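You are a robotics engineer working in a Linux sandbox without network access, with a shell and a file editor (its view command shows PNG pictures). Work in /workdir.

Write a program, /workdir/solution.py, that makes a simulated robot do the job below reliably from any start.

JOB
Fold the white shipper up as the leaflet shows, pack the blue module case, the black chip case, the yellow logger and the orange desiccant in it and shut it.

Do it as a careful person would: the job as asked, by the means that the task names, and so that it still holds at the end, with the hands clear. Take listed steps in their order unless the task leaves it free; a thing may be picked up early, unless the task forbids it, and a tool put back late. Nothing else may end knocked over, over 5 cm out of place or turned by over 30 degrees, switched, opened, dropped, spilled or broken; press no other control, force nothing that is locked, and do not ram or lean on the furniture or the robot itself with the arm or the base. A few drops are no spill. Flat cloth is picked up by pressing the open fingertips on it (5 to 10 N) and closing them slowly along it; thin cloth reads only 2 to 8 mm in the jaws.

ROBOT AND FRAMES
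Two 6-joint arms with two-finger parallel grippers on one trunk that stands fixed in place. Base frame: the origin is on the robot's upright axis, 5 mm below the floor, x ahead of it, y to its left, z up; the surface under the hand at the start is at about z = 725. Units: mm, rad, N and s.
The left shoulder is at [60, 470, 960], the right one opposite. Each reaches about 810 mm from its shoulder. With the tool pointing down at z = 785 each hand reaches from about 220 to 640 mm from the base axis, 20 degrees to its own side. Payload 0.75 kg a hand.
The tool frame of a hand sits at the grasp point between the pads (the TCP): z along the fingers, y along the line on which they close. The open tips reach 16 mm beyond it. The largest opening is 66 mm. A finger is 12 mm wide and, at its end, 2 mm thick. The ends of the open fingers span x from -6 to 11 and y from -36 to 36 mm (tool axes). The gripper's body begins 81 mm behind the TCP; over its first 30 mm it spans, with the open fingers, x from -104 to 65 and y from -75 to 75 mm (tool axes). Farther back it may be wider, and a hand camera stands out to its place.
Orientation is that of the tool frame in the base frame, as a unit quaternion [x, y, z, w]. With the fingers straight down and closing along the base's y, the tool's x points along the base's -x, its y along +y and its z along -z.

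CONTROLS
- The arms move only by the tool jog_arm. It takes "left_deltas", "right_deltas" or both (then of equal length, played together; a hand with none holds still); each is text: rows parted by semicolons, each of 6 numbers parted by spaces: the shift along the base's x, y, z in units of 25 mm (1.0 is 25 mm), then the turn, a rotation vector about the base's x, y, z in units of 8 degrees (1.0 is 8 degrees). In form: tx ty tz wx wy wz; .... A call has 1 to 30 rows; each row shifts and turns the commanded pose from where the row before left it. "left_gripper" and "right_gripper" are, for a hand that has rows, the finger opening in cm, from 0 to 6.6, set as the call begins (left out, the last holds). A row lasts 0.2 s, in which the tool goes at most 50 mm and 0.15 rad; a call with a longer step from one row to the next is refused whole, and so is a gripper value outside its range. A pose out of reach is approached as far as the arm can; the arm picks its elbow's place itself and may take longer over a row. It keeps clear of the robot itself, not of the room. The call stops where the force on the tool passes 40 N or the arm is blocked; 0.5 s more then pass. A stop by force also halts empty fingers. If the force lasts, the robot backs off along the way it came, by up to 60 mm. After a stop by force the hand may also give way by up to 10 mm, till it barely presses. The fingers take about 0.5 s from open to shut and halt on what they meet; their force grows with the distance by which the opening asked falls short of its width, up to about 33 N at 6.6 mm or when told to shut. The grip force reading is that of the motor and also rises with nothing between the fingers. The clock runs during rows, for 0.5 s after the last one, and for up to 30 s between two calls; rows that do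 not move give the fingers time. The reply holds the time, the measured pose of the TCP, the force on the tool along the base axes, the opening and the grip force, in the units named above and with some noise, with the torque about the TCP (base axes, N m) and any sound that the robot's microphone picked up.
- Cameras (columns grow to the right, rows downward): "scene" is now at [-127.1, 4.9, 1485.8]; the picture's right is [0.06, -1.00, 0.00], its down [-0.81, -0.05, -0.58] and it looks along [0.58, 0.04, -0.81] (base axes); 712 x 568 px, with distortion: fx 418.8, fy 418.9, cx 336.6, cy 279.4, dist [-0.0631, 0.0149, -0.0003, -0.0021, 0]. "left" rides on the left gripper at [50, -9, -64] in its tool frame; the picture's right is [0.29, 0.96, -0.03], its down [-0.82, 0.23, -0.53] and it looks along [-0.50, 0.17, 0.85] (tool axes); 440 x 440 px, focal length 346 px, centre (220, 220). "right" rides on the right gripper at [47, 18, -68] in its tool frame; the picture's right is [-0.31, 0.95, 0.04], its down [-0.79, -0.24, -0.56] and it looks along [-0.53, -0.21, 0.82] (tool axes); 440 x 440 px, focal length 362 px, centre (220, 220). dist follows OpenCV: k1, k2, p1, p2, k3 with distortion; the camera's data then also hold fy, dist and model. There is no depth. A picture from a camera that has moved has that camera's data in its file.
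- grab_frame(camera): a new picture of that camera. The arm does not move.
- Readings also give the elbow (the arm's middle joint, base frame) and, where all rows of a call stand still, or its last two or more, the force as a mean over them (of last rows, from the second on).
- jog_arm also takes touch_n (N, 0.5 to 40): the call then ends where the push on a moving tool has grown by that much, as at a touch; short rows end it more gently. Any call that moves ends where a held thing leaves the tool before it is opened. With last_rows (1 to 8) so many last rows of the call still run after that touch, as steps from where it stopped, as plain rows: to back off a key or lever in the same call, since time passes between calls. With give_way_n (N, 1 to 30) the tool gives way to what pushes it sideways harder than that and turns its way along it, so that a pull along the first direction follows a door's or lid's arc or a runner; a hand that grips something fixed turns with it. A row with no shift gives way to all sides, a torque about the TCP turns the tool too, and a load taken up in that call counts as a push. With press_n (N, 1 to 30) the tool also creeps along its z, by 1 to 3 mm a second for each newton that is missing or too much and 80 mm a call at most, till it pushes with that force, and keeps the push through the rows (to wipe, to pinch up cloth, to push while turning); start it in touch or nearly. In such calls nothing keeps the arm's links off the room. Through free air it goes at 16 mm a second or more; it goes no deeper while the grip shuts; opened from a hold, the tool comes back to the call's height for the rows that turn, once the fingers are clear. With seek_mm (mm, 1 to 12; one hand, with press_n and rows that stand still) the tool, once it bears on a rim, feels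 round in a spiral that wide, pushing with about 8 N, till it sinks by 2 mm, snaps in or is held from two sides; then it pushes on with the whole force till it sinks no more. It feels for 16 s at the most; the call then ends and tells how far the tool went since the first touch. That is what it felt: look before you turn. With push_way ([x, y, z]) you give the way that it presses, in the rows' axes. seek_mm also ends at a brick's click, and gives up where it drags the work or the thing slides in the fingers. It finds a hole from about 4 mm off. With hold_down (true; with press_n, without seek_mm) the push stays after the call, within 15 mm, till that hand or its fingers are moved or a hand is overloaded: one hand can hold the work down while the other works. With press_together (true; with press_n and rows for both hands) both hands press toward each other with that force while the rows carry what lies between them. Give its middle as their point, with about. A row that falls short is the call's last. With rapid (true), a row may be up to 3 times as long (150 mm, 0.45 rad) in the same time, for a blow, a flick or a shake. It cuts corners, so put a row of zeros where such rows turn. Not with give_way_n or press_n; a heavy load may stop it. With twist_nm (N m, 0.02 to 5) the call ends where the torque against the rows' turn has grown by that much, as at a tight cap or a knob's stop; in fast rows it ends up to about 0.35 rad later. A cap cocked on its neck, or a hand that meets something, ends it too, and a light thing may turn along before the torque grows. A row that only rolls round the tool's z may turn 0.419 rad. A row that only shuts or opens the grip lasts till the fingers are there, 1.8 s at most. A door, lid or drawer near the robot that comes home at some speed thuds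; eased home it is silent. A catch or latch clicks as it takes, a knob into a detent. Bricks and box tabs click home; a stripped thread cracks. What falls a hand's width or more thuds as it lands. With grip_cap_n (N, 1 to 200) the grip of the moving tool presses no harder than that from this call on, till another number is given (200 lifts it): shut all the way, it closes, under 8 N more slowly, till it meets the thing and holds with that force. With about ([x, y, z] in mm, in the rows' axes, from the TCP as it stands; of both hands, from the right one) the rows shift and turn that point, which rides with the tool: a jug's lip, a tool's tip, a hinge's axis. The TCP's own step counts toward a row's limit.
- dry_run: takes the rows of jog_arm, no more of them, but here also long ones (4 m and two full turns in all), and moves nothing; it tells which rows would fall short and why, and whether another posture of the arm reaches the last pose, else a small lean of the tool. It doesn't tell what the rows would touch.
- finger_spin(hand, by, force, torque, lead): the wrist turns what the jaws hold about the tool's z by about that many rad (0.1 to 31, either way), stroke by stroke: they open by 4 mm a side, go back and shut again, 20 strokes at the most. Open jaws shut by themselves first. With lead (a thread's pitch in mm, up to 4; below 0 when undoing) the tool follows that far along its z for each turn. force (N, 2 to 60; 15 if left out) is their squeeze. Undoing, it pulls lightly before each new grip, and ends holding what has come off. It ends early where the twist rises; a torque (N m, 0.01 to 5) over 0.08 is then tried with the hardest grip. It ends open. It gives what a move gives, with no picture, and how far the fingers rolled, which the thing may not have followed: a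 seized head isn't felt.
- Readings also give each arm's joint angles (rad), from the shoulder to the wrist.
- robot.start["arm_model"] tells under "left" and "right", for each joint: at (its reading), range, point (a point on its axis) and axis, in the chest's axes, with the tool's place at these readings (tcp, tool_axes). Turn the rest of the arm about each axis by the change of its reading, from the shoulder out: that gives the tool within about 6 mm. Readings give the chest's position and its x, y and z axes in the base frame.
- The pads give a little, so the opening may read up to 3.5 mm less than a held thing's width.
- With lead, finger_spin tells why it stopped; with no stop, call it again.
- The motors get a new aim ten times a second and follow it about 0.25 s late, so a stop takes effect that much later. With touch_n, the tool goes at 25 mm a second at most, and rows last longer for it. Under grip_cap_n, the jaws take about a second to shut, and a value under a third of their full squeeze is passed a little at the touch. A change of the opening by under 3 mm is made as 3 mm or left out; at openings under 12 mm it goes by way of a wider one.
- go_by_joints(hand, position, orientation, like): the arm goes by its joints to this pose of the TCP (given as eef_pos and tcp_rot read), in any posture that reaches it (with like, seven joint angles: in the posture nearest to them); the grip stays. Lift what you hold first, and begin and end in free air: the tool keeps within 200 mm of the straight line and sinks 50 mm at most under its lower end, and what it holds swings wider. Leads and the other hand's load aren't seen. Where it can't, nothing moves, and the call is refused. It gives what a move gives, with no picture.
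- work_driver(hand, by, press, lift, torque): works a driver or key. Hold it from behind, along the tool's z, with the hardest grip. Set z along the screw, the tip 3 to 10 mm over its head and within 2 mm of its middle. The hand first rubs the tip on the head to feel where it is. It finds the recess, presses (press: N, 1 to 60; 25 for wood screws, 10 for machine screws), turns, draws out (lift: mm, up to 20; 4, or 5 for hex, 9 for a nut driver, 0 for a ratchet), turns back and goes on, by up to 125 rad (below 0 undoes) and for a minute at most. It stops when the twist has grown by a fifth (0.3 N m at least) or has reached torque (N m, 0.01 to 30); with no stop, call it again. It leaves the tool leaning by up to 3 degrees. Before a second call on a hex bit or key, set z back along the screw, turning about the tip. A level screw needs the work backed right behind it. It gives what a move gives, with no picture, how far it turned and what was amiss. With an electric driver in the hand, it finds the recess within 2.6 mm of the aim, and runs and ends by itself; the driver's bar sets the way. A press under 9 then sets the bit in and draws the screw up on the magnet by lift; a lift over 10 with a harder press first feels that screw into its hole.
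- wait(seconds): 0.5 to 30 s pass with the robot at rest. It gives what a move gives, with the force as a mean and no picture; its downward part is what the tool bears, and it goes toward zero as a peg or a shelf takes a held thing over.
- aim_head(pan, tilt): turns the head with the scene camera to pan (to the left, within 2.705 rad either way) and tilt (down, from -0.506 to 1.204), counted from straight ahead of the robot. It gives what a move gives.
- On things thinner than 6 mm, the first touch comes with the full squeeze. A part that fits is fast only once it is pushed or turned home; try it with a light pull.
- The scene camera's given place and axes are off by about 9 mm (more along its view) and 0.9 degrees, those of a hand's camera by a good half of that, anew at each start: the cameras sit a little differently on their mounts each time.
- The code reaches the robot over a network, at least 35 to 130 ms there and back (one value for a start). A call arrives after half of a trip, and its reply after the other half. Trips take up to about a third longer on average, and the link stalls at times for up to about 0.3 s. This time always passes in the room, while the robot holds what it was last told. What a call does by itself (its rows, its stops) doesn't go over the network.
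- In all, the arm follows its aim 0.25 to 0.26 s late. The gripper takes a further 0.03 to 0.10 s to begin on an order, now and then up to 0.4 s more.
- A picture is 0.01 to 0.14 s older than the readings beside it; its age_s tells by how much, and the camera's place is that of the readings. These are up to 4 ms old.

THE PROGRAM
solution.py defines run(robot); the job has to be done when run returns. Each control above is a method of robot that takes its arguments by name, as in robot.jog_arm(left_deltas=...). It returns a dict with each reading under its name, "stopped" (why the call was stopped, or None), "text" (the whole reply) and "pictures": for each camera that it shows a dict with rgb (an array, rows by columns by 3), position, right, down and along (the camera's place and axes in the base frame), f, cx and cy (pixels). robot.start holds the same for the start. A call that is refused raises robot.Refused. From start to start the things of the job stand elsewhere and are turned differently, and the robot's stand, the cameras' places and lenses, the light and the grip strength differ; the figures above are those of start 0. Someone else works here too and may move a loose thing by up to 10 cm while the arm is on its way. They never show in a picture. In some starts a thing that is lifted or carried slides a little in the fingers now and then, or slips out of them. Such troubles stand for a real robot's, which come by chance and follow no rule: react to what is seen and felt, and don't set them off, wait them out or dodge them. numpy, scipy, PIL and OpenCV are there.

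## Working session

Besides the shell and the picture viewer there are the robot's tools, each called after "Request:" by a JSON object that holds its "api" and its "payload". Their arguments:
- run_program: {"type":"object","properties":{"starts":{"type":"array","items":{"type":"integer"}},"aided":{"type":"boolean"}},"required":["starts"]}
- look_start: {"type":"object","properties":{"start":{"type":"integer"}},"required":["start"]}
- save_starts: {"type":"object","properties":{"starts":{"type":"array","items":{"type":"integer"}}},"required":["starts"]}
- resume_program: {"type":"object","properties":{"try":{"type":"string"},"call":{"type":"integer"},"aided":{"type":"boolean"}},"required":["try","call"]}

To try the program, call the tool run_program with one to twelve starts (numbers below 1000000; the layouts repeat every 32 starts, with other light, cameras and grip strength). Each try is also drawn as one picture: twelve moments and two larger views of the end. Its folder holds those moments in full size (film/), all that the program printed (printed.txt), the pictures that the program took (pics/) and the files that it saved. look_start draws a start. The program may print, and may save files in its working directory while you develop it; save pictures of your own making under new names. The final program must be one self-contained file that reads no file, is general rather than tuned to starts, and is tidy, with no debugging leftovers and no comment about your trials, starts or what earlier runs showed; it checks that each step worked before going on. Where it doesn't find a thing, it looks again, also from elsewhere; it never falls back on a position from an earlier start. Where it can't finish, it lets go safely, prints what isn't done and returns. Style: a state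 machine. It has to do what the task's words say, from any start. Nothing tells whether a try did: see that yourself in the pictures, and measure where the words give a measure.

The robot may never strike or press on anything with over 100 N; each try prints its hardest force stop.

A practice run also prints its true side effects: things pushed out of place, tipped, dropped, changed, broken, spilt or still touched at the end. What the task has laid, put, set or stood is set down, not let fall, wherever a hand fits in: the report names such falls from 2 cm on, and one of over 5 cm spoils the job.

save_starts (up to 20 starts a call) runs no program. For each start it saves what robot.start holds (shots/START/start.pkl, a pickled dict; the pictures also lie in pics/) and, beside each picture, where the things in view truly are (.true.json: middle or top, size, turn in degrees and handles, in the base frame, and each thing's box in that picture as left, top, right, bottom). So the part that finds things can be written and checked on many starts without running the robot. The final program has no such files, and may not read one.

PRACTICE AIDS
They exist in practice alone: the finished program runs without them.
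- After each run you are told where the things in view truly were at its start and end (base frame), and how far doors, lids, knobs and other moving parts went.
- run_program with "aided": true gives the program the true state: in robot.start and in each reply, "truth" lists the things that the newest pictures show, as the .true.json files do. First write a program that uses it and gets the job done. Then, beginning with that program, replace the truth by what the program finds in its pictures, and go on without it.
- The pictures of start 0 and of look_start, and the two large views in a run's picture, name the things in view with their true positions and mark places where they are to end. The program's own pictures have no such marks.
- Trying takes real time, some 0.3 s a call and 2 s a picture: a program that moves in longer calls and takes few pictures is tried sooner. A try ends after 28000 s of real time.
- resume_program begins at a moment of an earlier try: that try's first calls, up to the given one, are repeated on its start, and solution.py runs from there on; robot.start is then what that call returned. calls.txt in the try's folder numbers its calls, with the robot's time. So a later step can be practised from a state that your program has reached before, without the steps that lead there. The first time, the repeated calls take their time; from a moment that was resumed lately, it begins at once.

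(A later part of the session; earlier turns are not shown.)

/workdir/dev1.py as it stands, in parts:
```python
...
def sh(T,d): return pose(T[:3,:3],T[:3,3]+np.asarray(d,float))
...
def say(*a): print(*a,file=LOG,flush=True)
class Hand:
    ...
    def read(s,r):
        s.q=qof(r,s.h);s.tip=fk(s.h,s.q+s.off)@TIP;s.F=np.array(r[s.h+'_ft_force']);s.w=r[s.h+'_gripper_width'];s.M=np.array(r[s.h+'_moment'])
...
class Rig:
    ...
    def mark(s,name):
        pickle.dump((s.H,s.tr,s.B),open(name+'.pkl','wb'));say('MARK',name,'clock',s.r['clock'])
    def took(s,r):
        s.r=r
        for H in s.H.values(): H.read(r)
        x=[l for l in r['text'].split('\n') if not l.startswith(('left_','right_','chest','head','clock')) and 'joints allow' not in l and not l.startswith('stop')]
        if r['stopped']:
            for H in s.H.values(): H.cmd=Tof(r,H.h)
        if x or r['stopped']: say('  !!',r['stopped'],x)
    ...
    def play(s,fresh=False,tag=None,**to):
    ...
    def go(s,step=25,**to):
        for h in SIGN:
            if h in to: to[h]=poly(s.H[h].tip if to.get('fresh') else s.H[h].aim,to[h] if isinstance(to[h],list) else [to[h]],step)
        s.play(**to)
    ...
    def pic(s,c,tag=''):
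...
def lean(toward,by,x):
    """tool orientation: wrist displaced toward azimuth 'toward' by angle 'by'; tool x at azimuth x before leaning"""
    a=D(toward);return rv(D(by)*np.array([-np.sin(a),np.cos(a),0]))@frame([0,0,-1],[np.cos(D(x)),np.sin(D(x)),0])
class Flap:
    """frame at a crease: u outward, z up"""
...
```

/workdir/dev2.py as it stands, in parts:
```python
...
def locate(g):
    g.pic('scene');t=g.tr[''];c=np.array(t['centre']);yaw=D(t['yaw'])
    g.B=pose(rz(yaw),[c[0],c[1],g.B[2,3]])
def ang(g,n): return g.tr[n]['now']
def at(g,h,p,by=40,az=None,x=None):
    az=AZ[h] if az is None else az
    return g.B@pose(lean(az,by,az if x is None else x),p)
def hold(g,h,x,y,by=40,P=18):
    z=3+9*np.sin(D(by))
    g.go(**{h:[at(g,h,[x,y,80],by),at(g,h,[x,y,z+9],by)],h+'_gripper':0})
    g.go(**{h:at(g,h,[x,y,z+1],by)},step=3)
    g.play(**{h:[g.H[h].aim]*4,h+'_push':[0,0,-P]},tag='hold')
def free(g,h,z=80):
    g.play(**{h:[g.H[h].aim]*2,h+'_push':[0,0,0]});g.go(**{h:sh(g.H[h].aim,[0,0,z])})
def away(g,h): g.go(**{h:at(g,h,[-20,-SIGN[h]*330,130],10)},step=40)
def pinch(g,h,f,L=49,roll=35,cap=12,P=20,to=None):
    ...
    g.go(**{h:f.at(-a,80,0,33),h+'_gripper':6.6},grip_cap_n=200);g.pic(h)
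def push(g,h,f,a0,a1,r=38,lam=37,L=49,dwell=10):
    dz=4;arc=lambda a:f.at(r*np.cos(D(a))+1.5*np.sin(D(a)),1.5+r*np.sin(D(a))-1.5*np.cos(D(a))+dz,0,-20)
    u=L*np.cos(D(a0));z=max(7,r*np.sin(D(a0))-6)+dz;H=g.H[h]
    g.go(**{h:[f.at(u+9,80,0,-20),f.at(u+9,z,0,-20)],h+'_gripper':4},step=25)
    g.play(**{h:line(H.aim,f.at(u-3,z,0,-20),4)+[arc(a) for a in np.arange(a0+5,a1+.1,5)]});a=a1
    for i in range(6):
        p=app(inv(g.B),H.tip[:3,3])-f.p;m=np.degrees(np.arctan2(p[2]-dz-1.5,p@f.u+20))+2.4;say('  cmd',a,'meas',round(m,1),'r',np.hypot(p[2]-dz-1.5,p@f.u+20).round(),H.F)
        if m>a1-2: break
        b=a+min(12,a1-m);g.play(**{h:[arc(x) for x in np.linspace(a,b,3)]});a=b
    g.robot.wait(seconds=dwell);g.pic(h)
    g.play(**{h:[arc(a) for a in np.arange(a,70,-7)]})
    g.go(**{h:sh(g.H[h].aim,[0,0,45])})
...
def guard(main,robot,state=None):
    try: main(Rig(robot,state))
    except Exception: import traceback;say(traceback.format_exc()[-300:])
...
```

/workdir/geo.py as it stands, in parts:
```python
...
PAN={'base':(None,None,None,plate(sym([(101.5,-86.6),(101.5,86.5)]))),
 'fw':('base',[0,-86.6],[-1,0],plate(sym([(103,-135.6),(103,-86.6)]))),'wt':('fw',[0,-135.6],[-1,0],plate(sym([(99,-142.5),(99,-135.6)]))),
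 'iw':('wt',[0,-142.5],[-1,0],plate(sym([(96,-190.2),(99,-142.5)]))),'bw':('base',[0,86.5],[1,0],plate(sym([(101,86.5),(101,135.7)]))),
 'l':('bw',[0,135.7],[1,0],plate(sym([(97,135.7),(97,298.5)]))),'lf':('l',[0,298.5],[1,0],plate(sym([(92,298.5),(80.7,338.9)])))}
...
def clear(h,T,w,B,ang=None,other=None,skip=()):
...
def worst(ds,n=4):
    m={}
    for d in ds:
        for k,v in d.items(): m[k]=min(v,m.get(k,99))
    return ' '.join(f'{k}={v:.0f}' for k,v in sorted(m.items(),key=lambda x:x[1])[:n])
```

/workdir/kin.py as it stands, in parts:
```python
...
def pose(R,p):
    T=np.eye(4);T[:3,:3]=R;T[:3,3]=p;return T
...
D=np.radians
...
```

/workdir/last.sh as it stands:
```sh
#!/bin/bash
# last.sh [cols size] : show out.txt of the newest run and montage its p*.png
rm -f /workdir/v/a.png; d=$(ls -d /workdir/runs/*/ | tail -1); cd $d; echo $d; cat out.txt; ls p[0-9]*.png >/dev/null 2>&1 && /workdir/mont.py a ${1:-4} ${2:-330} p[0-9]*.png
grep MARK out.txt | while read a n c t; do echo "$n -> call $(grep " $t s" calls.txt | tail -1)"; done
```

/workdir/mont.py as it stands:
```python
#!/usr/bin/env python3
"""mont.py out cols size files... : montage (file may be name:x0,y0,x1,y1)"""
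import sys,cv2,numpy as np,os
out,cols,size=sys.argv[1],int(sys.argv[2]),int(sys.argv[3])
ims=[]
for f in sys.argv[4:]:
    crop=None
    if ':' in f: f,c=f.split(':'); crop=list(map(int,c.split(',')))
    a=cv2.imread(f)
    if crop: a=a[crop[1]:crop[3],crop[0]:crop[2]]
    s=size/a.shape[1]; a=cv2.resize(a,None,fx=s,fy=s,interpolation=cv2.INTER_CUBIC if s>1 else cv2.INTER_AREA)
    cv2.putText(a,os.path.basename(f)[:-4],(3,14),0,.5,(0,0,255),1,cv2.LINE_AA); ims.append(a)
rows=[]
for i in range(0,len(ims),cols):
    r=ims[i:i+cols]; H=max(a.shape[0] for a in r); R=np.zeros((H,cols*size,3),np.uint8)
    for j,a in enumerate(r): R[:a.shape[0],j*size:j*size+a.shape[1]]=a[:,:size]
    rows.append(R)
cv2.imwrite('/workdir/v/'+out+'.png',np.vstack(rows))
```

```bash
cd /workdir && cat > solution.py <<'E'
import sys; sys.path.insert(0,'/workdir')
from dev2 import *
def main(g):
    h='right'
    f=Flap(g.B,[48,-86.6],-90,-14,180)
    K=lambda z,y=-95:at(g,'left',[-46,y,z],60,100,190)
    g.go(right=f.at(-3.5,22,0),right_gripper=0,step=8,tag='w',right_push=[0,0,-15]);g.pic(h)
    g.go(left=K(58),step=2,tag='k')
    g.play(left=[K(55,-92)]*3,left_push=[0,0,-28],tag='p');g.pic(h)
    for p in (12,0,12):
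        w=(10+28*np.sin(D(p-5)))/np.cos(D(p))
        g.go(right=f.at(-8.5,22-(28/np.cos(D(p))-28+10*np.tan(D(p))),p,w/2),right_push=[0,0,-18],tag='r');g.pic(h)
    g.took(g.robot.wait(seconds=8));g.pic(h);g.mark('f3')
    for P in (33,38,43,48):
        g.play(left=[K(55,-92)]*3,left_push=[0,0,-P],tag='p');g.pic(h)
        if g.r['stopped']: break
def run(robot): guard(main,robot,'034_start7/f2')
E
```

```text
(no output)
```

Request:
{"api": "resume_program", "payload": {"try": "034_start7", "call": 127, "aided": true}}

```text
start 7: the program ran to its end; ended at 326 s after 17 calls; force stops 1, the hardest at 49 N; side effects: shipper front is still touched; shipper inner is still touched; picture: runs/035_start7/film.png
truly, at the start (base frame, mm): white shipper middle [443.0, -56.0, 717.0], turned 11.0 degrees; blue module case middle [545.0, -388.0, 723.0], turned -109.0 degrees; white shipper inside top [443.0, -55.0, 718.0], turned 11.0 degrees; black chip case middle [335.0, 446.0, 724.0], turned 71.0 degrees; yellow logger middle [459.0, -474.0, 724.0], turned 98.0 degrees; orange desiccant middle [458.0, 402.0, 724.0], turned -28.0 degrees; white shipper left front ear middle [340.0, -190.0, 717.0], turned to -0.0 degrees (shut 90.0, open 0.0); white shipper front wall middle [463.0, -166.0, 717.0], turned to -0.0 degrees (shut 90.0, open 0.0); white shipper wall top middle [469.0, -193.0, 717.0], turned to -0.0 degrees (shut 90.0, open 0.0); white shipper inner wall middle [474.0, -220.0, 717.0], turned to -0.0 degrees (shut 90.0, open 0.0); white shipper left side middle [319.0, -80.0, 717.0], turned to 0.0 degrees (shut 90.0, open 0.0); white shipper lid middle [403.0, 157.0, 717.0], turned to 0.0 degrees (shut 90.0, open 0.0);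 white shipper lid flap middle [384.0, 257.0, 717.0], turned to 0.0 degrees (shut 90.0, open 0.0); white shipper left lid wing middle [288.0, 139.0, 717.0], turned to 0.0 degrees (shut 90.0, open 0.0); white shipper back wall middle [422.0, 53.0, 717.0], turned to -0.0 degrees (shut 90.0, open 0.0); white shipper right lid wing middle [516.0, 182.0, 717.0], turned to 0.0 degrees (shut 90.0, open 0.0)
truly, at the end (base frame, mm): white shipper middle [417.0, -57.0, 717.0], turned -1.0 degrees; blue module case middle [545.0, -388.0, 723.0], turned -109.0 degrees; black chip case middle [335.0, 446.0, 724.0], turned 71.0 degrees; yellow logger middle [459.0, -474.0, 724.0], turned 98.0 degrees; white shipper wall top middle [415.0, -140.0, 766.0], turned to 83.1 degrees (shut 90.0, open 0.0); white shipper inner wall middle [415.0, -137.0, 742.0], turned to 97.4 degrees (shut 90.0, open 0.0); white shipper front wall middle [415.0, -143.0, 741.0], turned to 90.5 degrees (shut 90.0, open 0.0); white shipper right side middle [519.0, -59.0, 741.0], turned to 89.0 degrees (shut 90.0, open 0.0); white shipper left side middle [315.0, -55.0, 741.0], turned to 89.0 degrees (shut 90.0, open 0.0); white shipper right back ear middle [494.0, 31.0, 742.0], turned to 76.1 degrees (shut 90.0, open 0.0); white shipper left back ear middle [343.0, 35.0, 742.0], turned to 74.4 degrees (shut 90.0, open 0.0); white shipper back wall middle [419.0, 54.0, 717.0], turned to 0.0 degrees (shut 90.0, open 0.0); white shipper lid middle [421.0, 160.0, 717.0], turned to -0.0 degrees (shut 90.0, open 0.0); white shipper right lid wing middle [537.0, 161.0, 717.0], turned to 0.3 degrees (shut 90.0, open 0.0); white shipper left lid wing middle [305.0, 166.0, 717.0], turned to 0.1 degrees (shut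 90.0, open 0.0); shipper leaflet middle [739.0, 46.0, 848.0], turned -89.0 degrees
truly, parts that move: white shipper left front ear turns from 90 (shut) to 0 (open) degrees: -0 at the start, -0 to 94.3 on the way, 90 at the end; white shipper front wall turns from 90 (shut) to 0 (open) degrees: -0 at the start, -0 to 90.9 on the way, 90.5 at the end; white shipper wall top turns from 90 (shut) to 0 (open) degrees: -0 at the start, -0 to 83.1 on the way, 83.1 at the end; white shipper inner wall turns from 90 (shut) to 0 (open) degrees: -0 at the start, -0 to 125.1 on the way, 97.4 at the end; white shipper left side turns from 90 (shut) to 0 (open) degrees: 0 at the start, 0 to 89 on the way, 89 at the end; white shipper lid turns from 90 (shut) to 0 (open) degrees: 0 at the start, 0 to 0 on the way, -0 at the end; white shipper lid flap turns from 90 (shut) to 0 (open) degrees: 0 at the start, 0 to 0 on the way, 0 at the end; white shipper left lid wing turns from 90 (shut) to 0 (open) degrees: 0 at the start, 0 to 0.1 on the way, 0.1 at the end
```

```bash
cd /workdir && ./last.sh 5 260
```

```text
/workdir/runs/035_start7/
w r aim [ 48.  -83.1  22. ] err [ 6.1  3.4 13.8] F [-3. -3. 20.] w 10.4
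   pic 1 r  [416.0, -58.0, 717.0] -1.0 0 fw=90.5 iw=125.1 lbe=74.4 lfe=89.9 ls=87.2 rfe=89.9 rs=87.2 wt=43.6
k l aim [-46. -95.  58.] err [-3.4 -1.1 -0.6] F [-3.  6.  6.] w 0.0
p l aim [-46. -92.  55.] err [-3.8 -3.4  1.4] F [  3. -10.  28.] w 0.0
   pic 2 r  [416.0, -58.0, 717.0] -1.0 0 fw=90.6 iw=120.5 lbe=74.4 lfe=90.0 ls=87.8 rfe=90.0 rs=87.8 wt=58.8
r r aim [ 48.  -84.8  20.7] err [ 6.6  3.8 12.4] F [-10. -10.  33.] w 9.9
   pic 3 r  [416.0, -58.0, 717.0] -1.0 0 fw=90.6 iw=105.4 lbe=74.4 lfe=90.0 ls=88.5 rfe=90.0 rs=88.5 wt=74.8
r r aim [ 48.  -81.9  22. ] err [6.  1.2 9.2] F [ 4.  3. 20.] w 8.4
   pic 4 r  [416.0, -58.0, 717.0] -1.0 0 fw=90.5 iw=103.8 lbe=74.4 lfe=90.0 ls=88.7 rfe=90.0 rs=88.7 wt=76.5
  !! None ['heard: click, click']
r r aim [ 48.  -84.8  20.7] err [ 6.1  3.7 10.3] F [-9. -9. 29.] w 10.2
   pic 5 r  [416.0, -58.0, 717.0] -1.0 0 fw=90.6 iw=97.8 lbe=74.4 lfe=90.0 ls=88.9 rfe=90.0 rs=88.9 wt=82.8
   pic 6 r  [416.0, -58.0, 717.0] -1.0 0 fw=90.5 iw=97.5 lbe=74.4 lfe=90.0 ls=89.0 rfe=90.0 rs=89.0 wt=83.0
MARK f3 clock 322.3
p l aim [-46. -92.  55.] err [-2.3 -0.9 -0.7] F [ 4. -9. 35.] w 0.0
   pic 7 r  [416.0, -58.0, 717.0] -1.0 0 fw=90.5 iw=97.4 lbe=74.4 lfe=90.0 ls=89.0 rfe=90.0 rs=89.0 wt=83.1
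  !! stopped in row 4 (left hand): the force on the tool passed its limit at 49 N (the readings are from after the stop); the commanded pose is now the measured one []
p l aim [-46. -92.  55.] err [-2.2 -3.   3.6] F [ 1. -3.  0.] w 0.0
   pic 8 r  [417.0, -57.0, 717.0] -1.0 0 fw=90.5 iw=97.4 lbe=74.4 lfe=90.0 ls=89.0 rfe=90.0 rs=89.0 wt=83.1
f3 -> call 139 322.3 s wait
```

```bash
cd /workdir
cat > o2.py <<'E'
from geo import *
from dev1 import Flap,radial
B=pose(np.eye(3),[416,-58,716])
A=dict(fw=90,wt=90,iw=90,ls=89,rs=89,lfe=90,rfe=90,lbe=75,rbe=75)
for hy,by,az in ((175,40,-90),(185,40,-100),(160,35,-90)):
  F=B@pose(lean(az,by,az),[0,hy,9])
  print('hold',hy,by,az,worst([clear('right',F,0,B,A,skip=['l'])],3))
  for sx in (-1,1):
    n='rlw' if sx>0 else 'llw'
    for y0,lam in ((235,30),(250,25)):
      f=Flap(B,[sx*97,y0],90-90*sx,lam,90)
      P=[(f.at(32*np.cos(D(a)),32*np.sin(D(a))+5,0,-20),40,{**A,n:a}) for a in (15,60,100,135,165)]
      print('   push',sx,y0,lam,worst([clear('left',T,w,B,a,other=('right',F,0),skip=PAN) for T,w,a in P],3))
  f=Flap(B,[0,298.5],90,.01,180)
  for roll in (0,-15):
    P=[(f.at(32*np.cos(D(a)),32*np.sin(D(a))+5,roll,-20),40,{**A,'lf':a,'llw':95,'rlw':95}) for a in (15,60,100,135,165)]
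    print('   flap',roll,worst([clear('left',T,w,B,a,other=('right',F,0),skip=PAN) for T,w,a in P],3))
for sx in (-1,1):
    f=Flap(B,[sx*97,245],90-90*sx,5,90)
    print('pinch',sx,worst([clear('left',f.at(-21,3.5,p,31),62,B,A,skip=PAN) for p in (-2,15,35)]))
f=Flap(B,[0,298.5],90,.01,180)
print('pinch',worst([clear('left',f.at(-21,3.5,p,31),62,B,A,skip=PAN) for p in (-2,15,35)]))
E
python3 o2.py
```

```text
hold 175 40 -90 lim=1 cam:rbe=16 cam:lbe=16
   push -1 235 30 d405|d405=10 sing=27 plat=33
   push -1 250 25 d405|d405=12 sing=22 plat=33
   push 1 235 30 d405|d405=10 cam:lf=35 cam:rlw=37
   push 1 250 25 d405|d405=12 plat=40 leaf=40
   flap 0 rail|d405=10 rail|f+=19 rail|f-=19
   flap -15 rail|d405=20 plat=40 leaf=40
hold 185 40 -100 cam:lbe=4 lim=6 cam:base=18
   push -1 235 30 d405|d405=-1 sing=27 plat=33
   push -1 250 25 d405|d405=2 sing=22 plat=33
   push 1 235 30 d405|d405=5 cam:lf=35 cam:rlw=37
   push 1 250 25 d405|d405=8 plat=40 leaf=40
   flap 0 rail|d405=3 rail|rail=10 rail|f+=14
   flap -15 rail|d405=10 rail|rail=30 f-|d405=36
hold 160 35 -90 lim=6 f+:bw=12 f-:bw=12
   push -1 235 30 d405|d405=12 sing=27 plat=33
   push -1 250 25 d405|d405=12 sing=22 plat=33
   push 1 235 30 d405|d405=12 cam:lf=35 cam:rlw=37
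   push 1 250 25 d405|d405=12 plat=40 leaf=40
   flap 0 rail|d405=10 rail|f+=23 rail|f-=23
   flap -15 rail|d405=21 plat=40 leaf=40
pinch -1 plat=30 sing=31 rail:lf=33 rail:l=34
pinch 1 sing=16 rail:lf=33 rail:l=34 plat=40
pinch rail:l=36 plat=40 leaf=40 rail:base=40
```

```bash
cd /workdir && cat > solution.py <<'E'
import sys; sys.path.insert(0,'/workdir')
from dev2 import *
def main(g):
    h='right'
    f=Flap(g.B,[48,-86.6],-90,-14,180)
    g.go(right=f.at(-3.5,30,0),right_push=[0,0,0])
    g.play(left=[g.L.aim]*2,left_push=[0,0,0]);g.go(left=sh(g.L.aim,[0,60,60]));away(g,'left')
    g.play(right=[g.R.aim]*2,right_gripper=4);g.go(right=sh(g.R.aim,[0,0,60]));g.pic(h);locate(g);g.mark('tray')
    h='left'
    hold(g,'right',0,165)
    for sx,n in ((1,'right lid wing'),(-1,'left lid wing')):
        pinch(g,h,Flap(g.B,[sx*97,255],90-90*sx,20,90),L=41)
        push(g,h,Flap(g.B,[sx*97,235],90-90*sx,33,90),ang(g,n),162,r=32,L=41);g.pic('scene')
    g.mark('wings')
    f=Flap(g.B,[0,298.5],90,.01,180)
    g.go(left=f.at(30,90,-10))
    free(g,'right');g.go(right=at(g,'right',[0,60,90]))
    pinch(g,h,f,L=40.4);g.go(left=f.at(50,80,0))
    hold(g,'right',0,160)
    push(g,h,f,ang(g,'lid flap'),165,r=32,L=40.4);g.pic('scene');g.mark('flap')
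def run(robot): guard(main,robot,'035_start7/f3')
E
```

```text
(no output)
```

Request:
{"api": "resume_program", "payload": {"try": "035_start7", "call": 139, "aided": true}}

```text
start 7: the program ran to its end; ended at 439 s after 57 calls; force stops 0; side effects: shipper lid is still touched; picture: runs/036_start7/film.png
truly, at the start (base frame, mm): white shipper middle [443.0, -56.0, 717.0], turned 11.0 degrees; blue module case middle [545.0, -388.0, 723.0], turned -109.0 degrees; white shipper inside top [443.0, -55.0, 718.0], turned 11.0 degrees; black chip case middle [335.0, 446.0, 724.0], turned 71.0 degrees; yellow logger middle [459.0, -474.0, 724.0], turned 98.0 degrees; orange desiccant middle [458.0, 402.0, 724.0], turned -28.0 degrees; white shipper left front ear middle [340.0, -190.0, 717.0], turned to -0.0 degrees (shut 90.0, open 0.0); white shipper front wall middle [463.0, -166.0, 717.0], turned to -0.0 degrees (shut 90.0, open 0.0); white shipper wall top middle [469.0, -193.0, 717.0], turned to -0.0 degrees (shut 90.0, open 0.0); white shipper inner wall middle [474.0, -220.0, 717.0], turned to -0.0 degrees (shut 90.0, open 0.0); white shipper left side middle [319.0, -80.0, 717.0], turned to 0.0 degrees (shut 90.0, open 0.0); white shipper lid middle [403.0, 157.0, 717.0], turned to 0.0 degrees (shut 90.0, open 0.0); white shipper lid flap middle [384.0, 257.0, 717.0], turned to 0.0 degrees (shut 90.0, open 0.0); white shipper left lid wing middle [288.0, 139.0, 717.0], turned to 0.0 degrees (shut 90.0, open 0.0); white shipper back wall middle [422.0, 53.0, 717.0], turned to -0.0 degrees (shut 90.0, open 0.0); white shipper right lid wing middle [516.0, 182.0, 717.0], turned to 0.0 degrees (shut 90.0, open 0.0)
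truly, at the end (base frame, mm): white shipper middle [417.0, -57.0, 717.0], turned 0.0 degrees; white shipper inside top [417.0, -56.0, 718.0], turned 0.0 degrees; black chip case middle [335.0, 446.0, 724.0], turned 71.0 degrees; orange desiccant middle [458.0, 402.0, 724.0], turned -28.0 degrees; white shipper back wall middle [418.0, 54.0, 717.0], turned to -0.0 degrees (shut 90.0, open 0.0); white shipper lid middle [418.0, 160.0, 717.0], turned to 0.0 degrees (shut 90.0, open 0.0); white shipper left back ear middle [342.0, 34.0, 742.0], turned to 74.4 degrees (shut 90.0, open 0.0); white shipper right back ear middle [493.0, 32.0, 742.0], turned to 76.1 degrees (shut 90.0, open 0.0); white shipper left lid wing middle [302.0, 164.0, 717.0], turned to 0.1 degrees (shut 90.0, open 0.0); white shipper right lid wing middle [533.0, 162.0, 724.0], turned to 21.3 degrees (shut 90.0, open 0.0); white shipper lid flap middle [419.0, 261.0, 717.0], turned to 0.1 degrees (shut 90.0, open 0.0); white shipper left side middle [315.0, -57.0, 741.0], turned to 88.9 degrees (shut 90.0, open 0.0); white shipper right side middle [519.0, -58.0, 741.0], turned to 88.9 degrees (shut 90.0, open 0.0); white shipper inner wall middle [416.0, -137.0, 743.0], turned to 97.8 degrees (shut 90.0, open 0.0); white shipper wall top middle [416.0, -141.0, 766.0], turned to 81.3 degrees (shut 90.0, open 0.0); white shipper front wall middle [416.0, -144.0, 741.0], turned to 89.5 degrees (shut 90.0, open 0.0)
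truly, parts that move: white shipper left front ear turns from 90 (shut) to 0 (open) degrees: -0 at the start, -0 to 90 on the way, 89.6 at the end; white shipper front wall turns from 90 (shut) to 0 (open) degrees: -0 at the start, -0 to 90.6 on the way, 89.5 at the end; white shipper wall top turns from 90 (shut) to 0 (open) degrees: -0 at the start, -0 to 83 on the way, 81.3 at the end; white shipper inner wall turns from 90 (shut) to 0 (open) degrees: -0 at the start, -0 to 125.1 on the way, 97.8 at the end; white shipper left side turns from 90 (shut) to 0 (open) degrees: 0 at the start, 0 to 89 on the way, 88.9 at the end; white shipper lid turns from 90 (shut) to 0 (open) degrees: 0 at the start, 0 to 0.1 on the way, 0 at the end; white shipper lid flap turns from 90 (shut) to 0 (open) degrees: 0 at the start, 0 to 0.1 on the way, 0.1 at the end; white shipper left lid wing turns from 90 (shut) to 0 (open) degrees: 0 at the start, 0 to 0.1 on the way, 0.1 at the end
```

```bash
cd /workdir && ./last.sh 5 260 | sed -E 's/ (lbe|rbe|lfe|rfe|ls|rs)=[0-9.]*//g'
```

```text
/workdir/runs/036_start7/
   pic 1 r  [416.0, -58.0, 717.0] -1.0 0 fw=89.5 iw=97.7 wt=81.4
   pic 2 s  [416.0, -58.0, 717.0] -1.0 0 fw=89.5 iw=97.7 wt=81.4
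MARK tray clock 334.6
hold r aim [  0.  165.    9.8] err [ 0.1  2.2 -1.2] F [-1.  1. 21.] w 0.0
press l aim [109.  255.    2.3] err [0.7 1.2 3.8] F [-6.  4. 31.] w 65.9
  !! None ["left hand out of reach, approached as far as the arm can: row 18 (row 18: the arm can't take that pose from this posture; short by 5.0 mm and 0.035 rad)"]
roll l aim [ 99.1 255.   19.7] err [4.6 1.5 1.7] F [ 7. -2.  2.] w 49.3
   pic 3 l  [416.0, -58.0, 717.0] -1.0 0 iw=97.7 rlw=44.7
  !! None ["left hand out of reach, approached as far as the arm can: row 2 (row 2: the arm can't take that pose from this posture; short by 6.0 mm and 0.105 rad)"]
  !! None ["left hand out of reach, approached as far as the arm can: row 2 (row 2: the arm can't take that pose from this posture; short by 8.0 mm and 0.07 rad)"]
   pic 4 l  [417.0, -57.0, 717.0] 0.0 0 iw=97.7 rlw=21.3
  !! None ['left hand out of reach, approached as far as the arm can: row 3 (row 3: joint 6 at its end (1 is at the shoulder); short by 3.0 mm and 0.035 rad)']
  !! None ['left hand out of reach, approached as far as the arm can: row 16 (row 16: joint 6 at its end (1 is at the shoulder); short by 5.0 mm and 0.017 rad)']
  cmd 162 meas 80.1 r 73.0 [ 4.6 -2.6 -3.8]
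  !! None ['left hand out of reach, approached as far as the arm can: row 4 (row 4: joint 6 at its end (1 is at the shoulder); short by 5.0 mm and 0.017 rad)']
  cmd 174 meas 80.2 r 73.0 [ 3.  -0.8 -1.8]
  cmd 186 meas 80.8 r 72.0 [-4.1  2.6  2.5]
  cmd 198 meas 78.2 r 66.0 [-4.7  2.6  3. ]
  !! None ['left hand out of reach, approached as far as the arm can: row 3 (row 3: joint 6 at its end (1 is at the shoulder); short by 5.0 mm and 0.017 rad)']
  cmd 210 meas 76.4 r 68.0 [-3.1  1.8  2.1]
  cmd 222 meas 72.2 r 62.0 [-3.7  3.1  4.7]
   pic 5 l  [417.0, -57.0, 717.0] 0.0 0 iw=97.7 rlw=21.3
   pic 6 s  [417.0, -57.0, 717.0] 0.0 0 iw=97.7 rlw=21.3 wt=81.3
press l aim [-109.   255.     2.3] err [34.2  2.  70.4] F [ 1. -0.  2.] w 65.9
roll l aim [-99.1 255.   19.7] err [25.2  4.4 59. ] F [-5.  3.  1.] w 0.0
   pic 7 l  [417.0, -57.0, 717.0] 0.0 0 fw=89.5 iw=97.7 rlw=21.3 wt=81.3
   pic 8 l  [417.0, -57.0, 717.0] 0.0 0 iw=97.7 rlw=21.3
  !! None ['left hand out of reach, approached as far as the arm can: row 19 (row 19: joint 4 at its end (1 is at the shoulder); short by 5.0 mm and 0.017 rad)']
  cmd 162 meas 111.1 r 111.0 [-3.4  4.   3.1]
  cmd 174 meas 114.8 r 105.0 [-3.4  2.   3.6]
  !! None ['left hand out of reach, approached as far as the arm can: row 3 (row 3: joint 4 at its end (1 is at the shoulder); short by 4.0 mm and 0.017 rad)']
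  cmd 186 meas 114.8 r 105.0 [-3.5  3.4  3. ]
  cmd 198 meas 116.5 r 101.0 [-1.8  3.   3.5]
  cmd 210 meas 114.9 r 96.0 [ 1.1 -1.7  2.6]
  cmd 222 meas 114.9 r 89.0 [ 1.  -0.6  3.2]
   pic 9 l  [417.0, -57.0, 717.0] 0.0 0 fw=89.5 iw=97.8 rlw=21.3 wt=81.3
   pic 10 s  [417.0, -57.0, 717.0] 0.0 0 fw=89.5 iw=97.8 rlw=21.3 wt=81.3
MARK wings clock 438.6
 None or (q-s.off<LO).any() or (q-s.off>HI).any(): raise ValueError(f'unreachable {s.h} {T[:3,3]} {q}')
                                                              ^^^^^^^^^^^^^^^^^^^^^^^^^^^^^^^^^^^^^^^^^^^^^^^^^^^^
ValueError: unreachable left [409.8 258.2 804.3] [ 0.4  0.4  2.  -2.9 -0.7 -3.1]

tray -> call 145 334.6 s jog_arm
wings -> call 196 438.6 s grab_frame
```

```bash
cd /workdir && cat > solution.py <<'E'
import sys; sys.path.insert(0,'/workdir')
from dev2 import *
def main(g):
    h='left';away(g,'right')
    f=Flap(g.B,[0,298.5],90,.01,180)
    pinch(g,h,f,L=40.4);locate(g)
    for sx in (1,-1): pinch(g,h,Flap(g.B,[sx*97,235],90-90*sx,-5,90),L=41);locate(g)
    g.go(left=at(g,h,[0,280,80],30))
    g.go(right=at(g,'right',[0,0,110]));hold(g,'right',0,162);g.mark('lp')
    for sx,n in ((1,'right lid wing'),(-1,'left lid wing')):
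        push(g,h,Flap(g.B,[sx*97,235],90-90*sx,30,90),ang(g,n),160,r=32,L=41);g.pic('scene')
    g.mark('wings')
    g.go(left=f.at(50,90,0))
    push(g,h,f,ang(g,'lid flap'),165,r=32,L=40.4);g.pic('scene');g.mark('flap')
def run(robot): guard(main,robot,'036_start7/tray')
E
```

```text
(no output)
```

Request:
{"api": "resume_program", "payload": {"try": "036_start7", "call": 145, "aided": true}}

```text
start 7: the program ran to its end; ended at 486 s after 64 calls; force stops 0; side effects: shipper lid is still touched; picture: runs/037_start7/film.png
truly, at the start (base frame, mm): white shipper middle [443.0, -56.0, 717.0], turned 11.0 degrees; blue module case middle [545.0, -388.0, 723.0], turned -109.0 degrees; white shipper inside top [443.0, -55.0, 718.0], turned 11.0 degrees; black chip case middle [335.0, 446.0, 724.0], turned 71.0 degrees; yellow logger middle [459.0, -474.0, 724.0], turned 98.0 degrees; orange desiccant middle [458.0, 402.0, 724.0], turned -28.0 degrees; white shipper left front ear middle [340.0, -190.0, 717.0], turned to -0.0 degrees (shut 90.0, open 0.0); white shipper front wall middle [463.0, -166.0, 717.0], turned to -0.0 degrees (shut 90.0, open 0.0); white shipper wall top middle [469.0, -193.0, 717.0], turned to -0.0 degrees (shut 90.0, open 0.0); white shipper inner wall middle [474.0, -220.0, 717.0], turned to -0.0 degrees (shut 90.0, open 0.0); white shipper left side middle [319.0, -80.0, 717.0], turned to 0.0 degrees (shut 90.0, open 0.0); white shipper lid middle [403.0, 157.0, 717.0], turned to 0.0 degrees (shut 90.0, open 0.0); white shipper lid flap middle [384.0, 257.0, 717.0], turned to 0.0 degrees (shut 90.0, open 0.0); white shipper left lid wing middle [288.0, 139.0, 717.0], turned to 0.0 degrees (shut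 90.0, open 0.0); white shipper back wall middle [422.0, 53.0, 717.0], turned to -0.0 degrees (shut 90.0, open 0.0); white shipper right lid wing middle [516.0, 182.0, 717.0], turned to 0.0 degrees (shut 90.0, open 0.0)
truly, at the end (base frame, mm): white shipper middle [405.0, -53.0, 717.0], turned 1.0 degrees; white shipper inside top [405.0, -51.0, 718.0], turned 1.0 degrees; black chip case middle [335.0, 446.0, 724.0], turned 71.0 degrees; orange desiccant middle [458.0, 402.0, 724.0], turned -28.0 degrees; white shipper back wall middle [403.0, 58.0, 717.0], turned to -0.0 degrees (shut 90.0, open 0.0); white shipper lid middle [402.0, 164.0, 717.0], turned to 0.0 degrees (shut 90.0, open 0.0); white shipper lid flap middle [400.0, 243.0, 737.0], turned to 96.8 degrees (shut 90.0, open 0.0); white shipper left back ear middle [328.0, 36.0, 742.0], turned to 74.3 degrees (shut 90.0, open 0.0); white shipper right lid wing middle [495.0, 169.0, 736.0], turned to 99.7 degrees (shut 90.0, open 0.0); white shipper left lid wing middle [286.0, 166.0, 717.0], turned to 0.2 degrees (shut 90.0, open 0.0); white shipper left side middle [303.0, -55.0, 741.0], turned to 88.9 degrees (shut 90.0, open 0.0); white shipper inner wall middle [407.0, -133.0, 743.0], turned to 97.8 degrees (shut 90.0, open 0.0); white shipper wall top middle [407.0, -136.0, 766.0], turned to 81.3 degrees (shut 90.0, open 0.0); white shipper front wall middle [407.0, -140.0, 741.0], turned to 89.5 degrees (shut 90.0, open 0.0); shipper leaflet middle [739.0, 46.0, 848.0], turned -89.0 degrees
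truly, parts that move: white shipper left front ear turns from 90 (shut) to 0 (open) degrees: -0 at the start, -0 to 90 on the way, 89.6 at the end; white shipper front wall turns from 90 (shut) to 0 (open) degrees: -0 at the start, -0 to 90.5 on the way, 89.5 at the end; white shipper wall top turns from 90 (shut) to 0 (open) degrees: -0 at the start, -0 to 83 on the way, 81.3 at the end; white shipper inner wall turns from 90 (shut) to 0 (open) degrees: -0 at the start, -0 to 97.8 on the way, 97.8 at the end; white shipper left side turns from 90 (shut) to 0 (open) degrees: 0 at the start, 0 to 89 on the way, 88.9 at the end; white shipper lid turns from 90 (shut) to 0 (open) degrees: 0 at the start, 0 to 0.1 on the way, 0 at the end; white shipper lid flap turns from 90 (shut) to 0 (open) degrees: 0 at the start, 0 to 161.5 on the way, 96.8 at the end; white shipper left lid wing turns from 90 (shut) to 0 (open) degrees: 0 at the start, 0 to 0.6 on the way, 0.2 at the end
```

```bash
cd /workdir && ./last.sh 5 260 | sed -E 's/ (lbe|rbe|lfe|rfe|ls|rs|fw|wt|iw)=[0-9.]*//g'
```

```text
/workdir/runs/037_start7/
press l aim [  0.  309.9   2.3] err [ 0.8 -1.7  0.8] F [-3.  2. 27.] w 65.7
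roll l aim [  0.  299.9  19.6] err [-0.  -1.6  0.5] F [-3.  6. 28.] w 54.5
   pic 1 l  [416.0, -57.0, 717.0] -1.0 0 lf=54.2
   pic 2 l  [416.0, -58.0, 717.0] -2.0 0 lf=23.1
   pic 3 s  [416.0, -58.0, 717.0] -2.0 0 lf=23.1
press l aim [109.  235.    2.3] err [ 1.2 -1.4  1.8] F [ 7. -3. 27.] w 65.9
roll l aim [ 99.1 235.   19.7] err [0.1 0.1 0.6] F [ 8. -5. 12.] w 49.3
   pic 4 l  [416.0, -58.0, 717.0] 0.0 0 lf=23.1 rlw=49.3
   pic 5 l  [415.0, -59.0, 717.0] 0.0 0 lf=23.1 rlw=21.5
   pic 6 s  [415.0, -59.0, 717.0] 0.0 0 lf=23.1 rlw=21.5
press l aim [-109.   235.     2.3] err [-1.2  0.   0.5] F [-4.  6. 31.] w 65.9
roll l aim [-99.1 235.   19.7] err [ 5.6  4.4 -8.9] F [-0.  2. 12.] w 15.5
   pic 7 l  [406.0, -54.0, 717.0] 1.0 0 llw=0.6 lf=23.1 rlw=21.5
   pic 8 l  [405.0, -53.0, 717.0] 1.0 0 llw=0.6 lf=23.1 rlw=21.5
   pic 9 s  [405.0, -53.0, 717.0] 1.0 0 llw=0.6 lf=23.1 rlw=21.5
hold r aim [ -0.  162.    9.8] err [-1.6  3.4 -1.5] F [-2. -1. 24.] w 0.0
MARK lp clock 399.1
  cmd 160 meas 138.5 r 28.0 [ 3.  -0.4  7.4]
  cmd 172 meas 160.9 r 27.0 [ 2.9 -0.9  5.9]
   pic 10 l  [405.0, -53.0, 717.0] 1.0 0 llw=0.6 lf=23.1 rlw=166.5
   pic 11 s  [405.0, -53.0, 717.0] 1.0 0 llw=0.6 lf=23.1 rlw=99.7
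  cmd 160 meas 153.8 r 29.0 [-4.   2.1  3.6]
  cmd 166.15297618629845 meas 165.2 r 29.0 [-3.9  2.2  5. ]
   pic 12 l  [405.0, -53.0, 717.0] 1.0 0 lf=23.1 rlw=99.7
   pic 13 s  [405.0, -53.0, 717.0] 1.0 0 lf=23.1 rlw=99.7
MARK wings clock 455.4
  cmd 165 meas 162.3 r 35.0 [-4.   5.2  5.5]
  cmd 167.70703045012303 meas 166.3 r 35.0 [-0.9  2.1  4.1]
   pic 14 l  [405.0, -53.0, 717.0] 1.0 0 lf=161.5 rlw=99.7
   pic 15 s  [405.0, -53.0, 717.0] 1.0 0 lf=96.8 rlw=99.7
MARK flap clock 485.7
lp -> call 181 399.1 s jog_arm
wings -> call 198 455.4 s jog_arm
flap -> call 208 485.7 s jog_arm
```

```bash
cd /workdir && cat >> dev2.py <<'E'
def pinch2(g,h,f,L=49,a=10,roll=35,cap=12,P=20,r0=-2.5):
    H=g.H[h]
    def now():
        T=inv(g.B)@H.tip;z=T[:3,2];phi=np.degrees(np.arctan2(z@f.u,-z[2]));p=T[:3,3]-f.p
        return np.array([p@f.u-H.w/2*np.cos(D(phi)),p[2]-H.w/2*np.sin(D(phi)),phi,H.w])
    g.go(**{h:[f.at(-a,80,r0,33),f.at(-a,12,r0,33)],h+'_gripper':6.6},step=35)
    g.go(**{h:f.at(-a,3.5,r0,33)},step=3);say('down',now())
    g.play(**{h:[f.at(-a,3.5,r0,33)]*4,h+'_push':[0,0,-P]});say('press',now())
    g.play(**{h:[f.at(-a,3.5,r0,x) for x in (32,(33+(L+a)/2)/2,(L+a)/2+1)],h+'_gripper':0},grip_cap_n=cap);say('shut',now())
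    u=now()[0];a=H.w-L;w=lambda p:a*np.cos(D(p))+np.sqrt(L**2-(a*np.sin(D(p)))**2)
    g.play(**{h:[f.at(u,3.5,p,w(p)/2) for p in np.arange(0,roll+.1,2.5)]});say('roll',now());g.pic(h)
    g.play(**{h:[g.H[h].aim]*2,h+'_push':[0,0,0],h+'_gripper':min(6.6,g.H[h].w/10+.5)})
    g.go(**{h:f.at(u,30,roll-15,33)})
    g.go(**{h:f.at(u,80,0,33),h+'_gripper':6.6},grip_cap_n=200)
E
cat > solution.py <<'E'
import sys; sys.path.insert(0,'/workdir')
from dev2 import *
def main(g):
    h='left';free(g,'right');g.go(right=at(g,'right',[0,0,110]));locate(g)
    sx=-1;n='left lid wing'
    g.go(left=sh(g.L.aim,[0,0,30]))
    pinch2(g,h,Flap(g.B,[sx*97,225],90-90*sx,-.1,90),L=41,a=16);locate(g)
    g.go(left=at(g,h,[0,280,80],30))
    hold(g,'right',0,162)
    push(g,h,Flap(g.B,[sx*97,235],90-90*sx,30,90),ang(g,n),155,r=32,L=41);g.pic('scene')
    free(g,'right');g.go(right=at(g,'right',[0,-100,110]));locate(g);g.mark('lid')
def run(robot): guard(main,robot,'037_start7/flap')
E
```

```text
(no output)
```

Request:
{"api": "resume_program", "payload": {"try": "037_start7", "call": 208, "aided": true}}

```text
start 7: the program ran to its end; ended at 560 s after 37 calls; force stops 0; side effects: none; picture: runs/038_start7/film.png
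truly, at the start (base frame, mm): white shipper middle [443.0, -56.0, 717.0], turned 11.0 degrees; blue module case middle [545.0, -388.0, 723.0], turned -109.0 degrees; white shipper inside top [443.0, -55.0, 718.0], turned 11.0 degrees; black chip case middle [335.0, 446.0, 724.0], turned 71.0 degrees; yellow logger middle [459.0, -474.0, 724.0], turned 98.0 degrees; orange desiccant middle [458.0, 402.0, 724.0], turned -28.0 degrees; white shipper left front ear middle [340.0, -190.0, 717.0], turned to -0.0 degrees (shut 90.0, open 0.0); white shipper front wall middle [463.0, -166.0, 717.0], turned to -0.0 degrees (shut 90.0, open 0.0); white shipper wall top middle [469.0, -193.0, 717.0], turned to -0.0 degrees (shut 90.0, open 0.0); white shipper inner wall middle [474.0, -220.0, 717.0], turned to -0.0 degrees (shut 90.0, open 0.0); white shipper left side middle [319.0, -80.0, 717.0], turned to 0.0 degrees (shut 90.0, open 0.0); white shipper lid middle [403.0, 157.0, 717.0], turned to 0.0 degrees (shut 90.0, open 0.0); white shipper lid flap middle [384.0, 257.0, 717.0], turned to 0.0 degrees (shut 90.0, open 0.0); white shipper left lid wing middle [288.0, 139.0, 717.0], turned to 0.0 degrees (shut 90.0, open 0.0); white shipper back wall middle [422.0, 53.0, 717.0], turned to -0.0 degrees (shut 90.0, open 0.0); white shipper right lid wing middle [516.0, 182.0, 717.0], turned to 0.0 degrees (shut 90.0, open 0.0)
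truly, at the end (base frame, mm): white shipper middle [394.0, -45.0, 717.0], turned 2.0 degrees; blue module case middle [545.0, -388.0, 723.0], turned -109.0 degrees; white shipper inside top [394.0, -43.0, 718.0], turned 2.0 degrees; black chip case middle [335.0, 446.0, 724.0], turned 71.0 degrees; yellow logger middle [459.0, -474.0, 724.0], turned 98.0 degrees; orange desiccant middle [458.0, 402.0, 724.0], turned -28.0 degrees; white shipper wall top middle [397.0, -128.0, 766.0], turned to 81.3 degrees (shut 90.0, open 0.0); white shipper front wall middle [397.0, -131.0, 741.0], turned to 89.5 degrees (shut 90.0, open 0.0); white shipper inner wall middle [397.0, -124.0, 743.0], turned to 97.8 degrees (shut 90.0, open 0.0); white shipper left front ear middle [325.0, -131.0, 742.0], turned to 89.6 degrees (shut 90.0, open 0.0); white shipper left lid wing middle [269.0, 171.0, 717.0], turned to 0.1 degrees (shut 90.0, open 0.0); white shipper lid flap middle [381.0, 251.0, 737.0], turned to 96.7 degrees (shut 90.0, open 0.0); white shipper lid middle [385.0, 173.0, 717.0], turned to 0.0 degrees (shut 90.0, open 0.0); white shipper left side middle [292.0, -49.0, 741.0], turned to 88.9 degrees (shut 90.0, open 0.0); white shipper right side middle [496.0, -40.0, 741.0], turned to 88.9 degrees (shut 90.0, open 0.0); white shipper left back ear middle [315.0, 43.0, 742.0], turned to 74.3 degrees (shut 90.0, open 0.0)
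truly, parts that move: white shipper left front ear turns from 90 (shut) to 0 (open) degrees: -0 at the start, -0 to 89.6 on the way, 89.6 at the end; white shipper front wall turns from 90 (shut) to 0 (open) degrees: -0 at the start, -0 to 89.5 on the way, 89.5 at the end; white shipper wall top turns from 90 (shut) to 0 (open) degrees: -0 at the start, -0 to 81.4 on the way, 81.3 at the end; white shipper inner wall turns from 90 (shut) to 0 (open) degrees: -0 at the start, -0 to 97.8 on the way, 97.8 at the end; white shipper left side turns from 90 (shut) to 0 (open) degrees: 0 at the start, 0 to 89 on the way, 88.9 at the end; white shipper lid turns from 90 (shut) to 0 (open) degrees: 0 at the start, 0 to 0.1 on the way, 0 at the end; white shipper lid flap turns from 90 (shut) to 0 (open) degrees: 0 at the start, 0 to 161.5 on the way, 96.7 at the end; white shipper left lid wing turns from 90 (shut) to 0 (open) degrees: 0 at the start, 0 to 0.6 on the way, 0.1 at the end
```

```bash
cd /workdir && ./last.sh 4 330 | sed -E 's/ (lbe|rbe|lfe|rfe|ls|rs|fw|wt|iw)=[0-9.]*//g'
```

```text
/workdir/runs/038_start7/
   pic 1 s  [405.0, -52.0, 717.0] 1.0 0 lf=96.8 rlw=99.7
down [-16.2   4.2  -2.8  65.9]
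press [-16.3   4.1  -2.7  65.8]
shut [-10.7   3.8  -2.4  59.6]
roll [ 6.   6.1 34.   6.2]
   pic 2 l  [394.0, -44.0, 717.0] 2.0 0 lf=96.7
   pic 3 s  [394.0, -44.0, 717.0] 2.0 0 lf=96.7
hold r aim [  0.  162.    9.8] err [ 0.1  3.4 -1.8] F [ 6.  8. 18.] w 0.0
  !! None ["left hand out of reach, approached as far as the arm can: row 8 (row 8: the arm would meet the robot's body; short by 4.0 mm and 0.0 rad)"]
  cmd 155 meas 114.2 r 67.0 [-3.9  2.3  2.7]
  cmd 167 meas 119.9 r 60.0 [-3.3  3.2  2.3]
  cmd 179 meas 125.9 r 56.0 [-4.   2.9  2.3]
  cmd 191 meas 131.2 r 52.0 [-3.3  1.5  3.3]
  cmd 203 meas 133.6 r 47.0 [-1.1  2.1  3.3]
  cmd 215 meas 135.5 r 40.0 [ 1.3 -1.   3.2]
   pic 4 l  [394.0, -45.0, 717.0] 2.0 0 lf=96.7 rlw=99.6
   pic 5 s  [394.0, -45.0, 717.0] 2.0 0 lf=96.7 rlw=99.6
   pic 6 s  [394.0, -45.0, 717.0] 2.0 0 lf=96.7
MARK lid clock 559.5
lid -> call 244 559.5 s jog_arm
```

View /workdir/v/a.png

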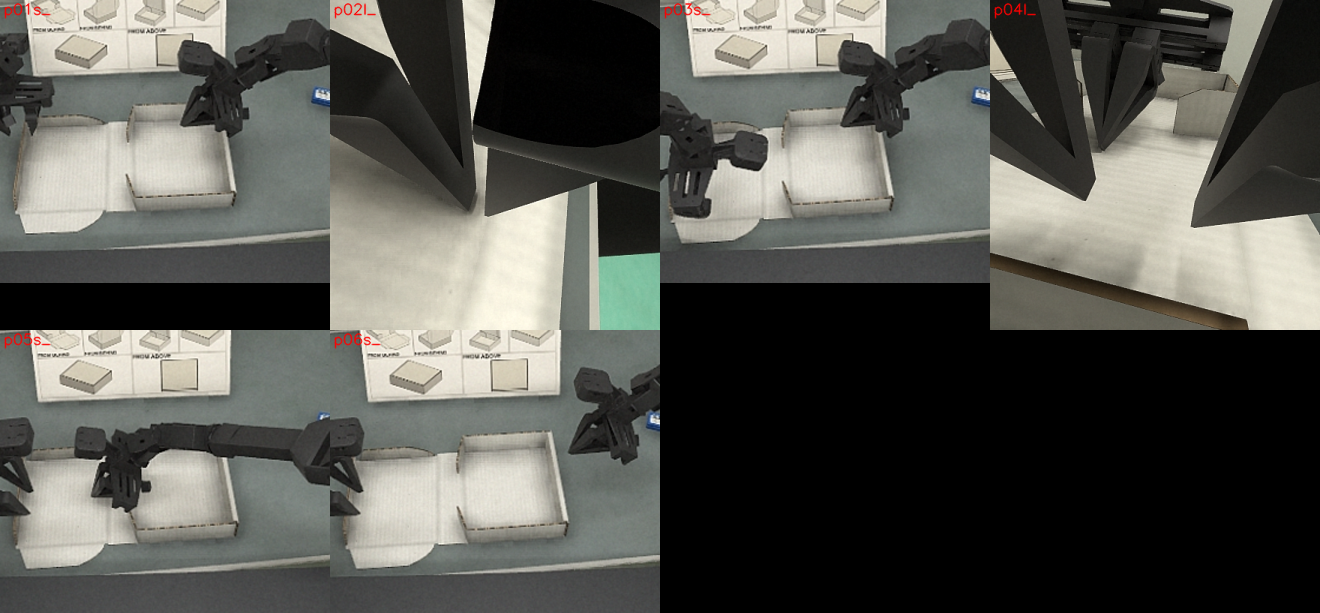

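```bash
cd /workdir && python3 - <<'E'
s=open('dev2.py').read()
s=s.replace("for x in (32,(33+(L+a)/2)/2,(L+a)/2+1)],h+'_gripper':0},grip_cap_n=cap);say","for x in (32,(33+(L+a)/2)/2,(L+a)/2)],h+'_gripper':(L+a-6)/10},grip_cap_n=24);say")
s=s.replace("for p in np.arange(0,roll+.1,2.5)]});say('roll'","for p in np.arange(0,roll+.1,2.5)],h+'_gripper':(H.w-7)/10},grip_cap_n=cap);say('roll'").replace("r0=-2.5","r0=-2")
s=s.replace("def push(g,h,f,a0,a1,r=38,lam=37,L=49,dwell=10):\n","def push(g,h,f,a0,a1,r=38,lam=37,L=49,dwell=10,roll=0):\n    f.R0=rv(D(roll)*f.ax)@f.R0;f.p=f.p-[0,0,20*np.sin(D(roll))]\n")
open('dev2.py','w').write(s)
E
cat > solution.py <<'E'
import sys; sys.path.insert(0,'/workdir')
from dev2 import *
def main(g):
    h='left';free(g,'right');g.go(right=at(g,'right',[0,0,110]));locate(g)
    sx=-1;n='left lid wing'
    g.go(left=sh(g.L.aim,[0,0,30]))
    pinch2(g,h,Flap(g.B,[sx*97,225],90-90*sx,-.1,90),L=41,a=16);locate(g)
    g.go(left=at(g,h,[0,280,80],30))
    hold(g,'right',0,162)
    push(g,h,Flap(g.B,[sx*97,235],90-90*sx,30,90),ang(g,n),155,r=32,L=41,roll=8);g.pic('scene')
    free(g,'right');g.go(right=at(g,'right',[0,-100,110]));locate(g);g.mark('lid')
def run(robot): guard(main,robot,'037_start7/flap')
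E
```

```text
(no output)
```

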